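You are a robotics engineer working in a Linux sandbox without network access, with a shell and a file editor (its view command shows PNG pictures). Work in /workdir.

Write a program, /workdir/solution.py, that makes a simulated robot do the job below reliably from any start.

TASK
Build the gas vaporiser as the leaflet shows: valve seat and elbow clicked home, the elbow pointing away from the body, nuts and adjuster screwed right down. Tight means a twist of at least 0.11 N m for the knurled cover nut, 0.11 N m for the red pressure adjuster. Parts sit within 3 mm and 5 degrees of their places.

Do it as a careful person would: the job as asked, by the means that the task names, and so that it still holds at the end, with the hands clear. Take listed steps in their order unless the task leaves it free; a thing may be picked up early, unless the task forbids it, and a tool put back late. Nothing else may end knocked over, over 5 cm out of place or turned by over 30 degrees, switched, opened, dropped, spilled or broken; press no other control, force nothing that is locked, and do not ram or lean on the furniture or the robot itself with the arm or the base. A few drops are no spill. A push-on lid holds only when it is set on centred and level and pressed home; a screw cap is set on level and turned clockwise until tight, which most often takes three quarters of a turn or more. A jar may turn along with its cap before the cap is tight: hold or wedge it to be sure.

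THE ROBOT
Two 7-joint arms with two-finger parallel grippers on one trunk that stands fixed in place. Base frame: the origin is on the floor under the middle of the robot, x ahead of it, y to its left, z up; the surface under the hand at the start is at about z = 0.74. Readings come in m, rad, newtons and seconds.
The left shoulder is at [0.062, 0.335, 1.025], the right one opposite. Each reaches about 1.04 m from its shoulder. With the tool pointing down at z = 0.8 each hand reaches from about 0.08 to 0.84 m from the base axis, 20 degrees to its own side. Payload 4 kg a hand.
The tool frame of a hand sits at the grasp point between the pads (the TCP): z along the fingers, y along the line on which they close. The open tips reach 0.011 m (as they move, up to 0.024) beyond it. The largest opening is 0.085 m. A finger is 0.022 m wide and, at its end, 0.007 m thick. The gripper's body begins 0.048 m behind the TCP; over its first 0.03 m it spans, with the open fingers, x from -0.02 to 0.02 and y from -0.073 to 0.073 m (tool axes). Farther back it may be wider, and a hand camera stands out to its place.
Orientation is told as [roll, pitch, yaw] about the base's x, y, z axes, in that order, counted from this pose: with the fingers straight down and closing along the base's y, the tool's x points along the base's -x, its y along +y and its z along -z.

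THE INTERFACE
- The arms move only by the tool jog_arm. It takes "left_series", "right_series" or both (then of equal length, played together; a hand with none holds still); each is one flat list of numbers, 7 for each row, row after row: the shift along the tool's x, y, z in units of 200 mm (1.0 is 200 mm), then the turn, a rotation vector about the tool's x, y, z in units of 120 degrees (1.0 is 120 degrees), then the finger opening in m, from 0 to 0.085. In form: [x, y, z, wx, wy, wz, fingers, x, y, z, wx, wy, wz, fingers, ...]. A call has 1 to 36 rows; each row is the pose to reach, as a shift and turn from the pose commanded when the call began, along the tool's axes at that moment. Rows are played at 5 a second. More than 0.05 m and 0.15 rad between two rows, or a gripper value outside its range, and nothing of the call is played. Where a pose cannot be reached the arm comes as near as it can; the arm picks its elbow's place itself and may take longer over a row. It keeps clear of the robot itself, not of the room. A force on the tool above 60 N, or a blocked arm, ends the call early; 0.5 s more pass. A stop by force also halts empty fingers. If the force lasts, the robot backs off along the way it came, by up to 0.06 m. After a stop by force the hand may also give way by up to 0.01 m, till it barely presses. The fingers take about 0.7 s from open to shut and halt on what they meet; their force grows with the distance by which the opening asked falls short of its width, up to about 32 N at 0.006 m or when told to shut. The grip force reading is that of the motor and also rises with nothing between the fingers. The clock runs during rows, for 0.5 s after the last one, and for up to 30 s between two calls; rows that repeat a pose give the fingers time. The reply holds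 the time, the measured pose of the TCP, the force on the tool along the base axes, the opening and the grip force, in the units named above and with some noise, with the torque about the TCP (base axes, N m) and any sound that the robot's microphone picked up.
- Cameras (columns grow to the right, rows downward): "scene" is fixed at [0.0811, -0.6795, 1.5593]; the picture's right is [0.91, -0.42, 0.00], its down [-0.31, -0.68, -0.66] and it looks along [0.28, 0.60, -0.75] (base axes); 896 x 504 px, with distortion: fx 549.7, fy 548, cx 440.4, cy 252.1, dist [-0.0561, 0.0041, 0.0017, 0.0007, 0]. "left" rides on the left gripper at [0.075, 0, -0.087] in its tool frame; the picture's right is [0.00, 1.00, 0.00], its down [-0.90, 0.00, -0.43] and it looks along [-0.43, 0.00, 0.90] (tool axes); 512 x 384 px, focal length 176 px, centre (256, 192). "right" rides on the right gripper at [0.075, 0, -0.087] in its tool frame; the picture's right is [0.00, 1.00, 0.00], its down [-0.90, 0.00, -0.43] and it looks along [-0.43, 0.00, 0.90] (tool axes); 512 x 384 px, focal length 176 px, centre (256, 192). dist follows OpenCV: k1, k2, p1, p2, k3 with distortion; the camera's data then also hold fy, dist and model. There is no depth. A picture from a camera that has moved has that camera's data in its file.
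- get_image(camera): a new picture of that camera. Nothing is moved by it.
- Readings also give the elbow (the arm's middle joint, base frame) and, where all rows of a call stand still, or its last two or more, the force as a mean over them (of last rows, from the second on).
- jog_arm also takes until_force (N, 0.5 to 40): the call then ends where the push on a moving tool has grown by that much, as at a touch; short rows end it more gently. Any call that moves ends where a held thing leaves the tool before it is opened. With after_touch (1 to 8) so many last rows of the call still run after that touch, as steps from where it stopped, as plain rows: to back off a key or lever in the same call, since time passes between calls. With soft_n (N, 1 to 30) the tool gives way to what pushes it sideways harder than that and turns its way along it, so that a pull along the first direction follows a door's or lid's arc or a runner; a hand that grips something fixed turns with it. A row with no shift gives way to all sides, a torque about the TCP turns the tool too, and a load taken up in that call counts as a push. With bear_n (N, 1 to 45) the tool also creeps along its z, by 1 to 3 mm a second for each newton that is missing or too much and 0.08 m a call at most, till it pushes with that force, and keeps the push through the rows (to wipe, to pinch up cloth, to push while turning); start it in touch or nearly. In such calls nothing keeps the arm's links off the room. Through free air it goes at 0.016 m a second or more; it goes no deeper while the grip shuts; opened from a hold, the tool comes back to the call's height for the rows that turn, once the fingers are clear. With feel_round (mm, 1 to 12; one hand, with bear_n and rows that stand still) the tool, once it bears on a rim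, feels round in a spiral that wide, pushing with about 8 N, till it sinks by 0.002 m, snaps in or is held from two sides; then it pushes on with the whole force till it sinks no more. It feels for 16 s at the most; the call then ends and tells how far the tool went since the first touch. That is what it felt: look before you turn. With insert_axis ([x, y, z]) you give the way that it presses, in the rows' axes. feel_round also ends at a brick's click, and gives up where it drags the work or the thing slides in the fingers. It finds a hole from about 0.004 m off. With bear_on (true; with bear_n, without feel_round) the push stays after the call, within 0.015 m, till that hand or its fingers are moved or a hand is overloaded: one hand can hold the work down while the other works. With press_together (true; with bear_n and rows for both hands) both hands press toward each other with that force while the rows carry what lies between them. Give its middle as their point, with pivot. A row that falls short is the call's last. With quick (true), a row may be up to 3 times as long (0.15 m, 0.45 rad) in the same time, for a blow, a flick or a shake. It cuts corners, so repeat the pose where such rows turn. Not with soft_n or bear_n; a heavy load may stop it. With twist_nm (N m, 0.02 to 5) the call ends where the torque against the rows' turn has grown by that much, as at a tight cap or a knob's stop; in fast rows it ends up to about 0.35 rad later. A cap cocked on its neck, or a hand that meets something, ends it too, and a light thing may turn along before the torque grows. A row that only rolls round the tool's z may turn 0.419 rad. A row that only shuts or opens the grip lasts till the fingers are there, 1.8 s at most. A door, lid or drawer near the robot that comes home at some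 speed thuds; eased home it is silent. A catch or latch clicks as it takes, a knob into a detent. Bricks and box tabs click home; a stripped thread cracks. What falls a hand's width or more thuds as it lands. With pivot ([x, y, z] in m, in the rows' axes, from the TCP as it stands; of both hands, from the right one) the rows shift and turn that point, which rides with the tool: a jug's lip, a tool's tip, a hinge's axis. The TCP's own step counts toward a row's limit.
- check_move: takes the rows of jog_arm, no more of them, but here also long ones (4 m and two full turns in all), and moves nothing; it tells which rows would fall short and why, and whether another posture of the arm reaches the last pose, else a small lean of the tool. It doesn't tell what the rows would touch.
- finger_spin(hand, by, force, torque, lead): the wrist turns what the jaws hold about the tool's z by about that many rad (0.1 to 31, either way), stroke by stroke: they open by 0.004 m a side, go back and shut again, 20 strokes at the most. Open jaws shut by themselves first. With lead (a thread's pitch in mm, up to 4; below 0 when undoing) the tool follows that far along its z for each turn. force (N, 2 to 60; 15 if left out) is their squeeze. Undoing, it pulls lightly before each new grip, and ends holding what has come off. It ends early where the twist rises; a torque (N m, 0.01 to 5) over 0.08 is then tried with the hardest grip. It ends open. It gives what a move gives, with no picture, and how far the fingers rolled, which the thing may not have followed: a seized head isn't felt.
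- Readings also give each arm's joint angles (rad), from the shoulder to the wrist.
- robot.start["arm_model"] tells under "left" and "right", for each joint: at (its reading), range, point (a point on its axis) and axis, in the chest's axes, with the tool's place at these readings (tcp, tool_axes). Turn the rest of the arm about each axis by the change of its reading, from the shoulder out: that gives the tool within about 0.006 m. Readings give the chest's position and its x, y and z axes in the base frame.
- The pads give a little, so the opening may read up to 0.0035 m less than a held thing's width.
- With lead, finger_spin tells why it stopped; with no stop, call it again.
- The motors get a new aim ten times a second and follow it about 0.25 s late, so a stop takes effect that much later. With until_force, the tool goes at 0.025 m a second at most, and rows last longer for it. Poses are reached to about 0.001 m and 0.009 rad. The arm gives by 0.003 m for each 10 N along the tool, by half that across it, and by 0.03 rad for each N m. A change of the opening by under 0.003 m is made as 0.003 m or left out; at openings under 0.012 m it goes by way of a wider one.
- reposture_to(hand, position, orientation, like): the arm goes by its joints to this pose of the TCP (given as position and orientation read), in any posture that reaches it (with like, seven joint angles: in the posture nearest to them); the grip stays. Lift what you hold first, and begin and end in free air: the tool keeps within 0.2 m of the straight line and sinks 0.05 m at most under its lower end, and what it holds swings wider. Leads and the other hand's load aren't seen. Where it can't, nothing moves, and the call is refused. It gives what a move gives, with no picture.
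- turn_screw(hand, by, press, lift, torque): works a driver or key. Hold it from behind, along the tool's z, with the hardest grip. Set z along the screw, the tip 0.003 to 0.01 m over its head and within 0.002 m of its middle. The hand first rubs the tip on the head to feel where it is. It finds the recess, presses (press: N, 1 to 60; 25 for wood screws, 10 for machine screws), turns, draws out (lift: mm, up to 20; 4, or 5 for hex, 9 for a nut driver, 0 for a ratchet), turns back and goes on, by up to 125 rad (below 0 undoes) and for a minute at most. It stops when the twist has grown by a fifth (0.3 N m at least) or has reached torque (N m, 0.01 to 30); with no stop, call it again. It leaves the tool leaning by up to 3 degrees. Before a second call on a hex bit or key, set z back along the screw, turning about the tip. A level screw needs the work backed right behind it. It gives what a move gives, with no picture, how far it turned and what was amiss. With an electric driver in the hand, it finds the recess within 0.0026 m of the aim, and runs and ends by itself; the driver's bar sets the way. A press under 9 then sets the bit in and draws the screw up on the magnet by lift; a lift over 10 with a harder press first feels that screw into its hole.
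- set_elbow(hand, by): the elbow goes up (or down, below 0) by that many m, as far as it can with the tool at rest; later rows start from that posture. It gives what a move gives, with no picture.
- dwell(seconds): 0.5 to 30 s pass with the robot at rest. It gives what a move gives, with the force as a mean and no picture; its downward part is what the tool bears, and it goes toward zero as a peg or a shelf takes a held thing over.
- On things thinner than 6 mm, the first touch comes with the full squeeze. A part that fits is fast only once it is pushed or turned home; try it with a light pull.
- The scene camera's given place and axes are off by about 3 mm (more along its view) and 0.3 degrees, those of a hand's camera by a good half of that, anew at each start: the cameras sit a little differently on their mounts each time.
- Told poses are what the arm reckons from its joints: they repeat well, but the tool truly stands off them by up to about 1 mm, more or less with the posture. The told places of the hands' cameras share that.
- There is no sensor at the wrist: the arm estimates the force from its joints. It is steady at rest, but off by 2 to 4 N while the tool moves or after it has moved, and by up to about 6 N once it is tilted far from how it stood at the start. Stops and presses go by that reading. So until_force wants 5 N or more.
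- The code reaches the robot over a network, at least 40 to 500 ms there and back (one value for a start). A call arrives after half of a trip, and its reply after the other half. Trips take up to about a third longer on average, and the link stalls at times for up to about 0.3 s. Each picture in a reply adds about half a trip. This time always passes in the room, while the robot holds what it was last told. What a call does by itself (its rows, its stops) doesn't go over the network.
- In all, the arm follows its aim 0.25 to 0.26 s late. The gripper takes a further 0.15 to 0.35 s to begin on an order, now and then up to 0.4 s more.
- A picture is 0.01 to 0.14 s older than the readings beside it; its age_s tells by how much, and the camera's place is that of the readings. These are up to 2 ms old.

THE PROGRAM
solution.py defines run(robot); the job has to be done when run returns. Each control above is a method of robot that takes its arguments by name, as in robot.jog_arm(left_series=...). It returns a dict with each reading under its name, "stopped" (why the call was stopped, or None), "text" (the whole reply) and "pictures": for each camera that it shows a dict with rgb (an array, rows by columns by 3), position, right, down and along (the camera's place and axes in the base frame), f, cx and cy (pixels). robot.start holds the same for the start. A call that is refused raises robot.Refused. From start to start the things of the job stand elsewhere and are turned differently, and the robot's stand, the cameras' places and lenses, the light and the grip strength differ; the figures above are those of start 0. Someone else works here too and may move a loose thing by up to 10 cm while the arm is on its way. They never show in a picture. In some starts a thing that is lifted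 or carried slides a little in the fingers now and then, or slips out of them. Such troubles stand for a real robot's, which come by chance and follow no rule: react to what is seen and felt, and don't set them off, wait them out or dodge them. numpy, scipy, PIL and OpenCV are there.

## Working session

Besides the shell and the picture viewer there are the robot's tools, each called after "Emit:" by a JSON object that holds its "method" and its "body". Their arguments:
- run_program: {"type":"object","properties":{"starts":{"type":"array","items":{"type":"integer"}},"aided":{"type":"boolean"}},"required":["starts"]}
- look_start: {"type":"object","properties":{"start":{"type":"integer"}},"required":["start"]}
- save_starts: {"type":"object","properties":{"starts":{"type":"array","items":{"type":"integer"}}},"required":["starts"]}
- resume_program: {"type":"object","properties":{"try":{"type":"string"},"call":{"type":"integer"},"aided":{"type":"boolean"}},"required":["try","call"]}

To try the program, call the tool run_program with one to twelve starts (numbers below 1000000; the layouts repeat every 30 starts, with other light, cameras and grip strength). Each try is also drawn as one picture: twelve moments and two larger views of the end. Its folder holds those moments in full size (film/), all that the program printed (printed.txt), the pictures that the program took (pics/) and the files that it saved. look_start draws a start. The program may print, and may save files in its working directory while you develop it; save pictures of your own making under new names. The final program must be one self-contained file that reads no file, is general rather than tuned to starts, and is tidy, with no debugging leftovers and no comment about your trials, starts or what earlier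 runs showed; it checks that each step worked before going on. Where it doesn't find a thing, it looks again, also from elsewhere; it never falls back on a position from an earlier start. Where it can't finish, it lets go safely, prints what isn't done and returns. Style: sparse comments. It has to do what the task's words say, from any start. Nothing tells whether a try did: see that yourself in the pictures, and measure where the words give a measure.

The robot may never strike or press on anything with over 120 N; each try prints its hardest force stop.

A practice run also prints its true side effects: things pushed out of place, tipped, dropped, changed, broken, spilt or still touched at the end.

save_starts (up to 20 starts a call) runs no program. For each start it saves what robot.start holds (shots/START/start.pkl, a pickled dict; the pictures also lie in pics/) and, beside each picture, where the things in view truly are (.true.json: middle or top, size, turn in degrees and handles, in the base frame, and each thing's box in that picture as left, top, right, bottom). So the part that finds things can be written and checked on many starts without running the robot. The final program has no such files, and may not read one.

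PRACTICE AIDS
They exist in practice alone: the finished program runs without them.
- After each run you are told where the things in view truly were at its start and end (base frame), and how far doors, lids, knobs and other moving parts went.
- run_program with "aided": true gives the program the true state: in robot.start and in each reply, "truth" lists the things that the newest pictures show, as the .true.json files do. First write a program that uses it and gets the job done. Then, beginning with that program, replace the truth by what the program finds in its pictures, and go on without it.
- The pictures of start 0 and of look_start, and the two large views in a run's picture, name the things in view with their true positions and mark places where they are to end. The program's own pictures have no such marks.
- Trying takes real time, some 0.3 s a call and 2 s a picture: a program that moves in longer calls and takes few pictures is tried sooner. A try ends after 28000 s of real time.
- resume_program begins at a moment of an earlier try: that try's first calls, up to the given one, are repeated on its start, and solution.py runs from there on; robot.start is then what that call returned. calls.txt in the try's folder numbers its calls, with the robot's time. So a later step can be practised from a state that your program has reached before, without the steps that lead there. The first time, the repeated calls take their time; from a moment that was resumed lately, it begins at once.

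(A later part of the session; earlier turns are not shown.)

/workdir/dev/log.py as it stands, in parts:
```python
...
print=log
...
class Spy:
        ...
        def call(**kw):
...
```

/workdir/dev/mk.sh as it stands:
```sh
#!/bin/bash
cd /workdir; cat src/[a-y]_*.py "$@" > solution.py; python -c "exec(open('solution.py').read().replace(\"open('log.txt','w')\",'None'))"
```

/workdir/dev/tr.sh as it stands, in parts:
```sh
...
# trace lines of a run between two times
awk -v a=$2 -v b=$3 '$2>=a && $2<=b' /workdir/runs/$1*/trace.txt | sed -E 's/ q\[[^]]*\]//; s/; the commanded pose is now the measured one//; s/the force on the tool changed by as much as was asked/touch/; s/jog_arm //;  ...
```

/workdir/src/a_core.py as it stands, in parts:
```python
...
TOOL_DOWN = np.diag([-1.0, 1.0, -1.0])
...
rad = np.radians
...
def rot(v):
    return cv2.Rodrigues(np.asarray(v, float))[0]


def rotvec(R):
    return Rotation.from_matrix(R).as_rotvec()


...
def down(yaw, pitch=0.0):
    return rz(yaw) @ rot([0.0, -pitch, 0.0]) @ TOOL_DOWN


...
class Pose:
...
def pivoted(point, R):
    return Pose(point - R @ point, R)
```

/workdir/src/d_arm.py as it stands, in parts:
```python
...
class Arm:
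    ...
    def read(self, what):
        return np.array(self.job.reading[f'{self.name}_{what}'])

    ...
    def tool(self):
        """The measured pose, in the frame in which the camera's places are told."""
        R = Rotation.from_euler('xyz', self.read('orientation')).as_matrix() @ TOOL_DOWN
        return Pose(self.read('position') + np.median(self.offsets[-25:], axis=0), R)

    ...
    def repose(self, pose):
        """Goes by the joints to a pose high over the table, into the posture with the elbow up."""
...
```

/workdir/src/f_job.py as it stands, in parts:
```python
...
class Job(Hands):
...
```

```bash
cd /workdir; awk '$2>=470' runs/023_start61/trace.txt | head -42 | sed -E 's/; the commanded pose is now the measured one//; s/jog_arm //; s/\{\} //; s/, /,/g' | cut -c1-200; sed -n 54,62p runs/023_start61/log.txt | cut -c1-160
```

```text
206 473.0 valve_seat left [0.4291,0.0926,0.8143] [-0.002,-0.004,2.884] F[0.3,1.5,0.0] w0.0315 q[0.2,0.7,-0.5,1.8,0.5,0.8,-0.8] | 
208 477.5 valve_seat left [0.4298,0.0933,0.8327] [-0.002,-0.002,2.882] F[-0.4,1.6,-1.7] w0.0319 q[0.2,0.7,-0.6,1.8,0.5,0.8,-0.7] | 
209 480.0 valve_seat left [0.501,0.0725,0.8319] [0.002,0.002,-2.355] F[-0.2,1.0,0.4] w0.0315 q[0.4,0.7,-0.3,1.6,0.2,0.9,-1.5] | 
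212 482.7 valve_seat left [0.5033,0.0765,0.8311] [0.0,0.217,-2.96] F[-1.2,1.3,-1.5] w0.0319 q[0.4,0.7,-0.3,1.8,0.5,0.7,-1.2] | 
213 484.6 valve_seat left [0.5056,0.0799,0.8291] [0.002,0.436,2.728] F[0.2,1.0,0.0] w0.0319 q[0.4,0.6,-0.1,2.1,1.0,0.2,-1.0] | 
214 486.3 valve_seat left [0.5078,0.0835,0.8273] [0.002,0.651,2.128] F[1.3,0.0,-0.7] w0.0319 q[0.4,0.6,0.2,2.2,1.3,-0.5,-0.7] | 
215 488.0 valve_seat left [0.5089,0.0872,0.8252] [0.007,0.871,1.534] F[-0.4,-0.3,-0.1] w0.0315 q[0.1,0.8,0.1,1.8,1.9,-1.1,-0.6] | 
216 489.6 valve_seat left [0.5112,0.0904,0.8242] [0.0,1.042,1.044] F[-1.5,-0.5,1.1] w0.0315 q[0.1,1.1,0.1,1.3,2.2,-1.5,-0.6] | 
217 492.9 valve_seat {'until_force': 8} left [0.5112,0.0896,0.7617] [-0.005,1.053,1.042] F[-0.6,-1.5,-0.2] w0.0319 q[0.1,1.2,0.1,1.3,2.2,-1.5,-0.5] | 
218 494.4 valve_seat left [0.5112,0.0896,0.762] [-0.005,1.053,1.042] F[-0.1,-1.3,0.5] w0.0148 q[0.1,1.2,0.1,1.3,2.2,-1.5,-0.5] | 
219 495.6 valve_seat left [0.5109,0.0896,0.7819] [-0.005,1.051,1.042] F[-1.3,0.5,0.6] w0.0148 q[0.1,1.2,0.1,1.3,2.2,-1.5,-0.5] |  || inhand (-2.7 -0.6 23.2) tilt 180 z [0.76,0.776]
220 496.7 valve_seat left [0.5105,0.0899,0.8235] [-0.003,1.051,1.044] F[-0.8,0.8,-0.5] w0.0148 q[0.1,1.1,0.1,1.3,2.2,-1.5,-0.6] |  || inhand (-2.3 -1.1 23.1) tilt 180 z [0.802,0.818]
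221 498.4 valve_seat left [0.5107,0.0903,0.8238] [0.002,0.764,1.609] F[-0.3,0.7,0.3] w0.0148 q[0.2,0.8,0.2,1.9,1.9,-0.9,-0.6] |  || inhand (-2.7 -0.8 23.5) tilt 164 z [0.795,0.816]
222 500.2 valve_seat left [0.5107,0.0897,0.8245] [0.002,0.487,2.168] F[-0.7,0.6,1.2] w0.0148 q[0.6,0.6,0.4,2.0,1.7,-0.5,-1.2] |  || inhand (-2.5 -0.7 23.0) tilt 148 z [0.79,0.815]
223 502.1 valve_seat left [0.511,0.0895,0.825] [-0.002,0.209,2.728] F[0.2,0.3,-0.5] w0.0148 q[1.1,0.8,1.0,1.8,2.1,-0.8,-2.3] |  || inhand (-1.9 -0.7 23.1) tilt 132 z [0.789,0.815]
224 503.8 valve_seat left [0.5115,0.0899,0.8242] [-0.005,-0.078,-2.993] F[-0.3,1.2,0.3] w0.0148 q[1.0,1.0,1.1,1.5,2.2,-1.3,-3.1] |  || inhand (-2.8 0.3 23.5) tilt 115 z [0.788,0.814]
225 505.8 valve_seat left [0.5105,0.0906,0.8241] [0.002,-0.188,-2.763] F[-0.3,0.1,0.1] w0.0148 q[1.0,1.5,1.9,1.5,1.6,-2.0,-3.1] |  || inhand (-2.7 -0.0 23.0) tilt 109 z [0.789,0.815]
226 506.7 valve_seat left [0.5097,0.0918,0.8242] [0.005,-0.199,-2.754] F[-1.1,0.9,-0.7] w0.0148 q[1.0,1.5,1.8,1.5,1.6,-2.1,-3.1] |  || inhand (-1.8 0.3 23.0) tilt 108 z [0.79,0.815]
227 507.6 valve_seat left [0.51,0.0927,0.8244] [0.005,-0.199,-2.754] F[-0.8,0.9,-1.0] w0.0148 q[1.0,1.5,1.8,1.5,1.6,-2.1,-3.1] |  || inhand (-2.0 0.1 23.3) tilt 108 z [0.79,0.815]
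228 508.6 valve_seat left [0.5082,0.0939,0.824] [0.018,-0.208,-2.742] F[-0.3,-0.3,-0.4] w0.0148 q[1.0,1.5,1.8,1.5,1.6,-2.1,-3.1] |  || inhand (-2.5 0.8 23.0) tilt 108 z [0.79,0.815]
229 509.5 valve_seat left [0.5081,0.0938,0.824] [0.016,-0.208,-2.744] F[-0.3,-0.4,-0.4] w0.0148 q[1.0,1.5,1.8,1.5,1.6,-2.1,-3.1] |  || inhand (-2.4 0.8 23.0) tilt 108 z [0.79,0.815]
230 510.4 valve_seat left [0.5074,0.0955,0.8237] [0.028,-0.214,-2.732] F[-0.3,-0.2,-0.3] w0.0148 q[1.0,1.5,1.8,1.5,1.6,-2.1,-3.1] |  || inhand (-2.5 0.0 22.8) tilt 107 z [0.789,0.814]
231 511.6 valve_seat left [0.5067,0.0972,0.8737] [0.033,-0.213,-2.74] F[0.5,0.1,-0.4] w0.0148 q[1.0,1.4,1.8,1.4,1.7,-2.1,-3.1] |  || inhand (-2.1 0.9 22.7) tilt 108 z [0.839,0.864]
232 513.0 valve_seat left [0.4723,0.0974,0.9515] [0.033,-0.213,-2.74] F[-0.1,0.3,-0.4] w0.0148 q[1.1,1.2,1.8,1.5,1.9,-2.1,-3.1] |  || inhand (-2.4 -0.1 22.5) tilt 108 z [0.917,0.942]
233 514.1 valve_seat left [0.4865,0.0906,0.9274] [0.037,-0.167,-2.747] F[0.7,0.3,-0.5] w0.0148 q[1.1,1.3,1.9,1.5,1.8,-2.0,-3.1] |  || inhand (-2.6 0.4 23.2) tilt 110 z [0.892,0.918]
234 515.1 valve_seat left [0.4912,0.0876,0.917] [0.033,-0.15,-2.749] F[-1.8,0.4,-0.1] w0.0148 q[1.1,1.3,1.9,1.5,1.8,-2.0,-3.1] |  || inhand (-2.4 -0.3 22.6) tilt 111 z [0.882,0.907]
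235 516.0 valve_seat left [0.4956,0.086,0.9092] [0.037,-0.141,-2.75] F[0.4,-1.1,-0.4] w0.0148 q[1.1,1.3,1.9,1.5,1.8,-2.1,-3.1] |  || inhand (-2.2 0.2 22.8) tilt 112 z [0.874,0.9]
236 516.9 valve_seat left [0.4944,0.0879,0.9306] [0.042,-0.134,-2.76] F[0.8,0.9,-0.4] w0.0148 q[1.1,1.3,1.9,1.5,1.8,-2.1,-3.1] |  || inhand (-2.5 1.0 23.2) tilt 112 z [0.895,0.921]
237 518.3 valve_seat left [0.4641,0.0882,0.9822] [0.04,-0.129,-2.766] F[0.4,0.0,-0.5] w0.0148 q[1.2,1.2,1.9,1.5,1.9,-2.0,-3.1] |  || inhand (-2.1 0.6 22.7) tilt 112 z [0.947,0.973]
238 519.6 valve_seat left [0.4866,0.0799,0.9398] [0.036,-0.096,-2.768] F[-0.8,0.3,-0.6] w0.0148 q[1.1,1.3,1.9,1.5,1.8,-2.0,-3.1] |  || inhand (-2.2 0.6 23.2) tilt 114 z [0.904,0.93]
239 520.6 valve_seat left [0.4959,0.0769,0.9198] [0.035,-0.078,-2.777] F[-0.1,0.1,-0.4] w0.0148 q[1.1,1.3,2.0,1.5,1.8,-2.0,-3.1] |  || inhand (-2.9 0.5 23.1) tilt 115 z [0.884,0.91]
240 521.5 valve_seat left [0.4995,0.0753,0.9117] [0.038,-0.07,-2.777] F[-0.4,1.7,-0.8] w0.0148 q[1.1,1.4,2.0,1.5,1.7,-2.0,-3.1] |  || inhand (-2.5 0.0 22.9) tilt 116 z [0.876,0.902]
241 522.5 valve_seat left [0.4987,0.0775,0.9327] [0.037,-0.07,-2.786] F[-1.5,1.0,-0.7] w0.0148 q[1.1,1.3,2.0,1.5,1.8,-2.1,-3.1] |  || inhand (-2.7 0.2 23.0) tilt 116 z [0.897,0.923]
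242 523.8 valve_seat left [0.4549,0.0768,1.0003] [0.044,-0.066,-2.794] F[-0.6,-0.7,-0.6] w0.0148 q[1.2,1.2,2.0,1.5,2.0,-2.0,-3.1] |  || inhand (-2.1 0.6 23.5) tilt 116 z [0.964,0.991]
243 525.4 valve_seat left [0.491,0.0692,0.9315] [0.031,-0.042,-2.794] F[1.3,-0.5,-0.4] w0.0148 q[1.2,1.3,2.0,1.5,1.8,-2.0,-3.1] |  || inhand (-2.6 0.3 22.7) tilt 117 z [0.895,0.922]
244 526.3 valve_seat left [0.5003,0.0674,0.9128] [0.028,-0.031,-2.803] F[1.4,0.2,-1.9] w0.0148 q[1.1,1.4,2.0,1.5,1.7,-2.0,-3.1] |  || inhand (-2.3 0.9 22.9) tilt 118 z [0.877,0.903]
245 527.2 valve_seat left [0.5051,0.0674,0.9037] [0.026,-0.029,-2.803] F[-1.0,0.6,-1.4] w0.0148 q[1.1,1.4,2.0,1.5,1.7,-2.1,-3.1] |  || inhand (-2.1 1.0 22.8) tilt 118 z [0.867,0.894]
246 528.2 valve_seat left [0.5039,0.0682,0.9267] [0.029,-0.023,-2.814] F[0.1,0.8,-1.8] w0.0148 q[1.1,1.4,2.0,1.5,1.7,-2.1,-3.1] |  || inhand (-2.0 0.8 22.8) tilt 118 z [0.891,0.917]
247 529.7 valve_seat left [0.4498,0.0683,1.0087] [0.029,-0.023,-2.814] F[-0.2,0.7,0.2] w0.0148 q[1.3,1.2,2.0,1.5,2.0,-2.0,-3.1] |  || inhand (-2.5 -0.3 22.8) tilt 118 z [0.972,0.999]
248 531.2 valve_seat left [0.4939,0.0623,0.9258] [0.023,-0.016,-2.811] F[-1.1,-0.2,0.4] w0.0148 q[1.2,1.4,2.0,1.5,1.7,-2.1,-3.1] |  || inhand (-2.2 1.0 23.9) tilt 118 z [0.888,0.915]
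249 532.2 valve_seat left [0.5027,0.0621,0.9089] [0.019,-0.01,-2.819] F[-0.8,0.2,-0.7] w0.0148 q[1.1,1.4,2.0,1.5,1.7,-2.1,-3.1] |  || inhand (-2.0 1.0 24.9) tilt 118 z [0.871,0.898]
250 533.1 valve_seat left [0.5075,0.0616,0.8996] [0.019,-0.008,-2.821] F[-2.3,0.5,-1.4] w0.0148 q[1.1,1.4,2.0,1.5,1.7,-2.0,-3.1] |  || inhand (-2.7 0.3 24.6) tilt 118 z [0.862,0.888]
  NOTE drag_out
  inspect left valve seat lying [0.499 0.076] s0.49 v38 err(-0.5 -0.9) tilt133
  turn_up
  set_down
  inspect left valve seat upright [0.501 0.073] s0.80 v40
  upside_down True
  turn_up
  set_down
Trying again: the left arm does not reach its pose
```

```bash
cd /workdir; cat > /tmp/x_res.py <<'EOF'
import time
def run(robot):
    job=Job(robot); arm=job.arms[0]
    print(arm.read('joint angles').round(2), arm.read('elbow'), arm.tool.p.round(3))
    print({k:np.round(v,2).tolist() for k,v in robot.start.get('arm_model',{}).get('left',{}).items() if k=='range'})
    for p in [(0.35,0.48,1.0),(0.45,0.07,1.05),(0.45,0.2,1.15),(0.55,0.3,1.1),(0.6,0.1,1.15),(0.5,0.3,1.0)]:
        for yaw in (90,180,270):
            t=time.time()
            try:
                arm.repose(Pose(p,down(rad(yaw))))
                print('OK',p,yaw,arm.read('joint angles').round(2),time.time()-t); return
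            except Setback as e: print(p,yaw,str(e)[-40:],round(time.time()-t,1))
EOF
bash dev/mk.sh /tmp/x_res.py; sed -n 254p runs/023_start61/calls.txt; awk '$1>=253' runs/023_start61/trace.txt | cut -c1-200
```

```text
254 553.7 s reposture_to
253 536.9 valve_seat jog_arm {} left [0.4494, 0.062, 1.009] [0.024, -0.004, -2.828] F[-1.2, -1.5, -0.9] w0.0232 q[1.3, 1.2, 2.1, 1.5, 1.9, -2.1, -3.1] | 
254 553.7 valve_seat reposture_to {'hand': 'left', 'position': [0.35, 0.48, 1.0], 'orientation': [0.0, 0.0, 1.5707963267948966], 'like': [-0.46051926161303863, 0.5, 0.0, 1.7, 0.0, 0.95, 2.031315588407
```

Emit:
{"method": "resume_program", "body": {"try": "023_start61", "call": 253}}

```text
start 61: the program ran to its end; ended at 553 s after 1 calls; force stops 0; side effects: none; picture: runs/024_start61/film.png
truly, at the start (base frame, m): vaporiser body middle [0.448, -0.004, 0.768], turned -90.0 degrees; bronze filter thimble middle [0.272, -0.048, 0.751], turned 56.0 degrees; valve rocker middle [0.406, 0.218, 0.745], turned -125.0 degrees; orange bossed diaphragm middle [0.509, 0.211, 0.749], turned 81.0 degrees; blue main spring middle [0.41, 0.134, 0.755], turned -27.0 degrees; nylon spring seat middle [0.412, 0.324, 0.747], turned -174.0 degrees; black tower cover middle [0.484, -0.209, 0.764], turned -84.0 degrees; brass valve seat middle [0.584, 0.057, 0.748], turned 25.0 degrees; knurled cover nut middle [0.304, -0.182, 0.746], turned -67.0 degrees; knurled cover nut middle [0.388, -0.143, 0.746], turned -122.0 degrees; knurled cover nut middle [0.305, -0.245, 0.746], turned -7.0 degrees; knurled cover nut middle [0.402, -0.343, 0.746], turned 136.0 degrees; red pressure adjuster middle [0.573, -0.035, 0.751], turned 34.0 degrees; green outlet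 elbow middle [0.529, -0.372, 0.751], turned -166.0 degrees; vaporiser leaflet middle [0.727, 0.05, 0.873], turned -92.0 degrees
truly, at the end (base frame, m): vaporiser body middle [0.448, -0.005, 0.768], turned -87.0 degrees; bronze filter thimble middle [0.465, -0.014, 0.761], turned 100.0 degrees; valve rocker middle [0.406, 0.218, 0.745], turned -125.0 degrees; orange bossed diaphragm middle [0.509, 0.211, 0.749], turned 81.0 degrees; blue main spring middle [0.41, 0.134, 0.755], turned -27.0 degrees; nylon spring seat middle [0.412, 0.324, 0.747], turned -174.0 degrees; black tower cover middle [0.484, -0.209, 0.764], turned -84.0 degrees; brass valve seat middle [0.564, 0.08, 0.747], turned 108.0 degrees; knurled cover nut middle [0.304, -0.182, 0.746], turned -67.0 degrees; knurled cover nut middle [0.388, -0.143, 0.746], turned -122.0 degrees; knurled cover nut middle [0.305, -0.245, 0.746], turned -7.0 degrees; knurled cover nut middle [0.402, -0.343, 0.746], turned 136.0 degrees; red pressure adjuster middle [0.573, -0.035, 0.751], turned 34.0 degrees; green outlet elbow middle [0.529, -0.372, 0.751], turned -166.0 degrees
[ 1.27  1.18  2.05  1.49  1.94 -2.05 -3.05] [ 0.188  -0.0401  1.1798] [0.45  0.063 1.008]
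{'range': [[-3.05, 3.05], [-2.2, 2.2], [-3.05, 3.05], [0.03, 2.53], [-3.05, 3.05], [-2.04, 2.04], [-3.05, 3.05]]}
OK (0.35, 0.48, 1.0) 90 [-0.82  0.11 -0.37  1.91  0.05  1.13  2.  ] 5.420976877212524
```

Emit:
{"method": "resume_program", "body": {"try": "023_start61", "call": 237}}

```text
start 61: the program ran to its end; ended at 522 s after 18 calls; force stops 0; side effects: vr seat is still touched; picture: runs/025_start61/film.png
truly, at the start (base frame, m): vaporiser body middle [0.448, -0.004, 0.768], turned -90.0 degrees; bronze filter thimble middle [0.272, -0.048, 0.751], turned 56.0 degrees; valve rocker middle [0.406, 0.218, 0.745], turned -125.0 degrees; orange bossed diaphragm middle [0.509, 0.211, 0.749], turned 81.0 degrees; blue main spring middle [0.41, 0.134, 0.755], turned -27.0 degrees; nylon spring seat middle [0.412, 0.324, 0.747], turned -174.0 degrees; black tower cover middle [0.484, -0.209, 0.764], turned -84.0 degrees; brass valve seat middle [0.584, 0.057, 0.748], turned 25.0 degrees; knurled cover nut middle [0.304, -0.182, 0.746], turned -67.0 degrees; knurled cover nut middle [0.388, -0.143, 0.746], turned -122.0 degrees; knurled cover nut middle [0.305, -0.245, 0.746], turned -7.0 degrees; knurled cover nut middle [0.402, -0.343, 0.746], turned 136.0 degrees; red pressure adjuster middle [0.573, -0.035, 0.751], turned 34.0 degrees; green outlet elbow middle [0.529, -0.372, 0.751], turned -166.0 degrees; vaporiser leaflet middle [0.727, 0.05, 0.873], turned -92.0 degrees
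truly, at the end (base frame, m): vaporiser body middle [0.448, -0.005, 0.768], turned -87.0 degrees; valve rocker middle [0.406, 0.218, 0.745], turned -125.0 degrees; orange bossed diaphragm middle [0.509, 0.211, 0.749], turned 81.0 degrees; blue main spring middle [0.41, 0.134, 0.755], turned -27.0 degrees; nylon spring seat middle [0.412, 0.324, 0.747], turned -174.0 degrees; black tower cover middle [0.484, -0.209, 0.764], turned -84.0 degrees; brass valve seat middle [0.459, 0.085, 0.96], turned 150.0 degrees; knurled cover nut middle [0.304, -0.182, 0.746], turned -67.0 degrees; knurled cover nut middle [0.388, -0.143, 0.746], turned -122.0 degrees; knurled cover nut middle [0.305, -0.245, 0.746], turned -7.0 degrees; knurled cover nut middle [0.402, -0.343, 0.746], turned 136.0 degrees; red pressure adjuster middle [0.573, -0.035, 0.751], turned 34.0 degrees; green outlet elbow middle [0.529, -0.372, 0.751], turned -166.0 degrees; vaporiser leaflet middle [0.727, 0.05, 0.873], turned -92.0 degrees
[ 1.15  1.16  1.91  1.48  1.95 -2.05 -3.06] [ 0.232  -0.0181  1.1878] [0.464 0.089 0.982]
{'range': [[-3.05, 3.05], [-2.2, 2.2], [-3.05, 3.05], [0.03, 2.53], [-3.05, 3.05], [-2.04, 2.04], [-3.05, 3.05]]}
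(0.35, 0.48, 1.0) 90 ve: it found no way there; nothing moved 0.5
(0.35, 0.48, 1.0) 180 ve: it found no way there; nothing moved 0.4
(0.35, 0.48, 1.0) 270 ve: it found no way there; nothing moved 0.3
(0.45, 0.07, 1.05) 90 ve: it found no way there; nothing moved 0.3
(0.45, 0.07, 1.05) 180 ve: it found no way there; nothing moved 0.4
(0.45, 0.07, 1.05) 270 ve: it found no way there; nothing moved 0.4
(0.45, 0.2, 1.15) 90 ve: it found no way there; nothing moved 0.4
(0.45, 0.2, 1.15) 180 ve: it found no way there; nothing moved 0.4
(0.45, 0.2, 1.15) 270 ve: it found no way there; nothing moved 0.5
(0.55, 0.3, 1.1) 90 ve: it found no way there; nothing moved 0.4
(0.55, 0.3, 1.1) 180 ve: it found no way there; nothing moved 0.5
(0.55, 0.3, 1.1) 270 ve: it found no way there; nothing moved 0.5
(0.6, 0.1, 1.15) 90 ve: it found no way there; nothing moved 0.4
(0.6, 0.1, 1.15) 180 ve: it found no way there; nothing moved 0.6
(0.6, 0.1, 1.15) 270 ve: it found no way there; nothing moved 0.4
(0.5, 0.3, 1.0) 90 ve: it found no way there; nothing moved 0.5
(0.5, 0.3, 1.0) 180 ve: it found no way there; nothing moved 0.4
(0.5, 0.3, 1.0) 270 ve: it found no way there; nothing moved 0.5
```

```bash
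cd /workdir; cat > /tmp/x_res.py <<'EOF'
import time
def run(robot):
    job=Job(robot); arm=job.arms[0]
    model=robot.start['arm_model']['left']; chest=Pose(robot.start['chest position'], np.transpose(robot.start['chest axes']))
    def fk(q):
        pose=Pose((0,0,0))
        for at,point,axis,angle in zip(model['at'],model['point'],model['axis'],q):
            pose=pose@pivoted(np.array(point),rot(np.array(axis)*(angle-at)))
        return chest@pose@Pose(model['tcp'],np.transpose(model['tool_axes']))
    q0=arm.read('joint angles'); print(fk(q0).p.round(3),arm.tool.p.round(3),rotvec(fk(q0).R.T@arm.tool.R).round(2))
    q1=np.array([0.3,0.3,0,1.7,0,0.95,0])
    for k in np.linspace(0,1,9): print(round(k,2),fk(q0+k*(q1-q0)).p.round(2),fk(q0+k*(q1-q0)).R[:,2].round(2))
    for k in np.linspace(0,1,7)[1:]:
        q=q0+k*(q1-q0); pose=fk(q)
        try:
            angles = Rotation.from_matrix(pose.R @ TOOL_DOWN).as_euler('xyz')
            arm.call(robot.reposture_to, hand='left', position=pose.p.tolist(), orientation=angles.tolist(), like=q.tolist())
            print('OK',round(k,2),arm.read('joint angles').round(2),arm.tool.p.round(2),arm.width)
        except Setback as e: print(k,str(e)[-40:])
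EOF
bash dev/mk.sh /tmp/x_res.py
```

```text
(no output)
```

Emit:
{"method": "resume_program", "body": {"try": "023_start61", "call": 237}}

```text
start 61: the program ran to its end; ended at 534 s after 6 calls; force stops 0; side effects: vr seat is still touched; picture: runs/026_start61/film.png
truly, at the start (base frame, m): vaporiser body middle [0.448, -0.004, 0.768], turned -90.0 degrees; bronze filter thimble middle [0.272, -0.048, 0.751], turned 56.0 degrees; valve rocker middle [0.406, 0.218, 0.745], turned -125.0 degrees; orange bossed diaphragm middle [0.509, 0.211, 0.749], turned 81.0 degrees; blue main spring middle [0.41, 0.134, 0.755], turned -27.0 degrees; nylon spring seat middle [0.412, 0.324, 0.747], turned -174.0 degrees; black tower cover middle [0.484, -0.209, 0.764], turned -84.0 degrees; brass valve seat middle [0.584, 0.057, 0.748], turned 25.0 degrees; knurled cover nut middle [0.304, -0.182, 0.746], turned -67.0 degrees; knurled cover nut middle [0.388, -0.143, 0.746], turned -122.0 degrees; knurled cover nut middle [0.305, -0.245, 0.746], turned -7.0 degrees; knurled cover nut middle [0.402, -0.343, 0.746], turned 136.0 degrees; red pressure adjuster middle [0.573, -0.035, 0.751], turned 34.0 degrees; green outlet elbow middle [0.529, -0.372, 0.751], turned -166.0 degrees; vaporiser leaflet middle [0.727, 0.05, 0.873], turned -92.0 degrees
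truly, at the end (base frame, m): vaporiser body middle [0.448, -0.005, 0.768], turned -87.0 degrees; bronze filter thimble middle [0.465, -0.014, 0.761], turned 100.0 degrees; valve rocker middle [0.406, 0.218, 0.745], turned -125.0 degrees; orange bossed diaphragm middle [0.509, 0.211, 0.749], turned 81.0 degrees; blue main spring middle [0.41, 0.134, 0.755], turned -27.0 degrees; nylon spring seat middle [0.412, 0.324, 0.747], turned -174.0 degrees; black tower cover middle [0.484, -0.209, 0.764], turned -84.0 degrees; brass valve seat middle [0.509, 0.19, 0.969], turned 130.0 degrees; knurled cover nut middle [0.304, -0.182, 0.746], turned -67.0 degrees; knurled cover nut middle [0.388, -0.143, 0.746], turned -122.0 degrees; knurled cover nut middle [0.305, -0.245, 0.746], turned -7.0 degrees; knurled cover nut middle [0.402, -0.343, 0.746], turned 136.0 degrees; red pressure adjuster middle [0.573, -0.035, 0.751], turned 34.0 degrees; green outlet elbow middle [0.529, -0.372, 0.751], turned -166.0 degrees; vaporiser leaflet middle [0.727, 0.05, 0.873], turned -92.0 degrees
[0.464 0.089 0.983] [0.464 0.089 0.982] [ 0. -0.  0.]
0.0 [0.46 0.09 0.98] [-0.11 -0.09 -0.99]
0.12 [0.59 0.07 0.97] [ 0.19 -0.32 -0.93]
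0.25 [0.7  0.07 1.01] [ 0.5  -0.47 -0.73]
0.38 [0.79 0.11 1.06] [ 0.76 -0.42 -0.49]
0.5 [0.83 0.18 1.1 ] [ 0.91 -0.21 -0.36]
0.62 [0.82 0.26 1.09] [ 0.91  0.04 -0.41]
0.75 [0.76 0.29 1.04] [ 0.77  0.17 -0.62]
0.88 [0.65 0.26 1.  ] [ 0.52  0.12 -0.85]
1.0 [0.51 0.19 0.99] [ 0.18 -0.06 -0.98]
OK 0.17 [ 1.    0.97  1.53  1.51  1.67 -1.49 -2.56] [0.63 0.07 0.98] 0.0148
OK 0.33 [ 0.83  0.83  1.18  1.55  1.34 -1.   -2.02] [0.76 0.09 1.04] 0.0148
OK 0.5 [ 0.68  0.7   0.88  1.59  0.96 -0.52 -1.48] [0.83 0.18 1.1 ] 0.0148
OK 0.67 [ 0.59  0.59  0.64  1.62  0.67 -0.04 -1.04] [0.8  0.28 1.07] 0.0148
OK 0.83 [ 0.44  0.44  0.31  1.66  0.34  0.45 -0.52] [0.69 0.28 1.01] 0.0148
OK 1.0 [ 0.29  0.3  -0.01  1.7   0.    0.95 -0.01] [0.51 0.19 0.99] 0.0148
```

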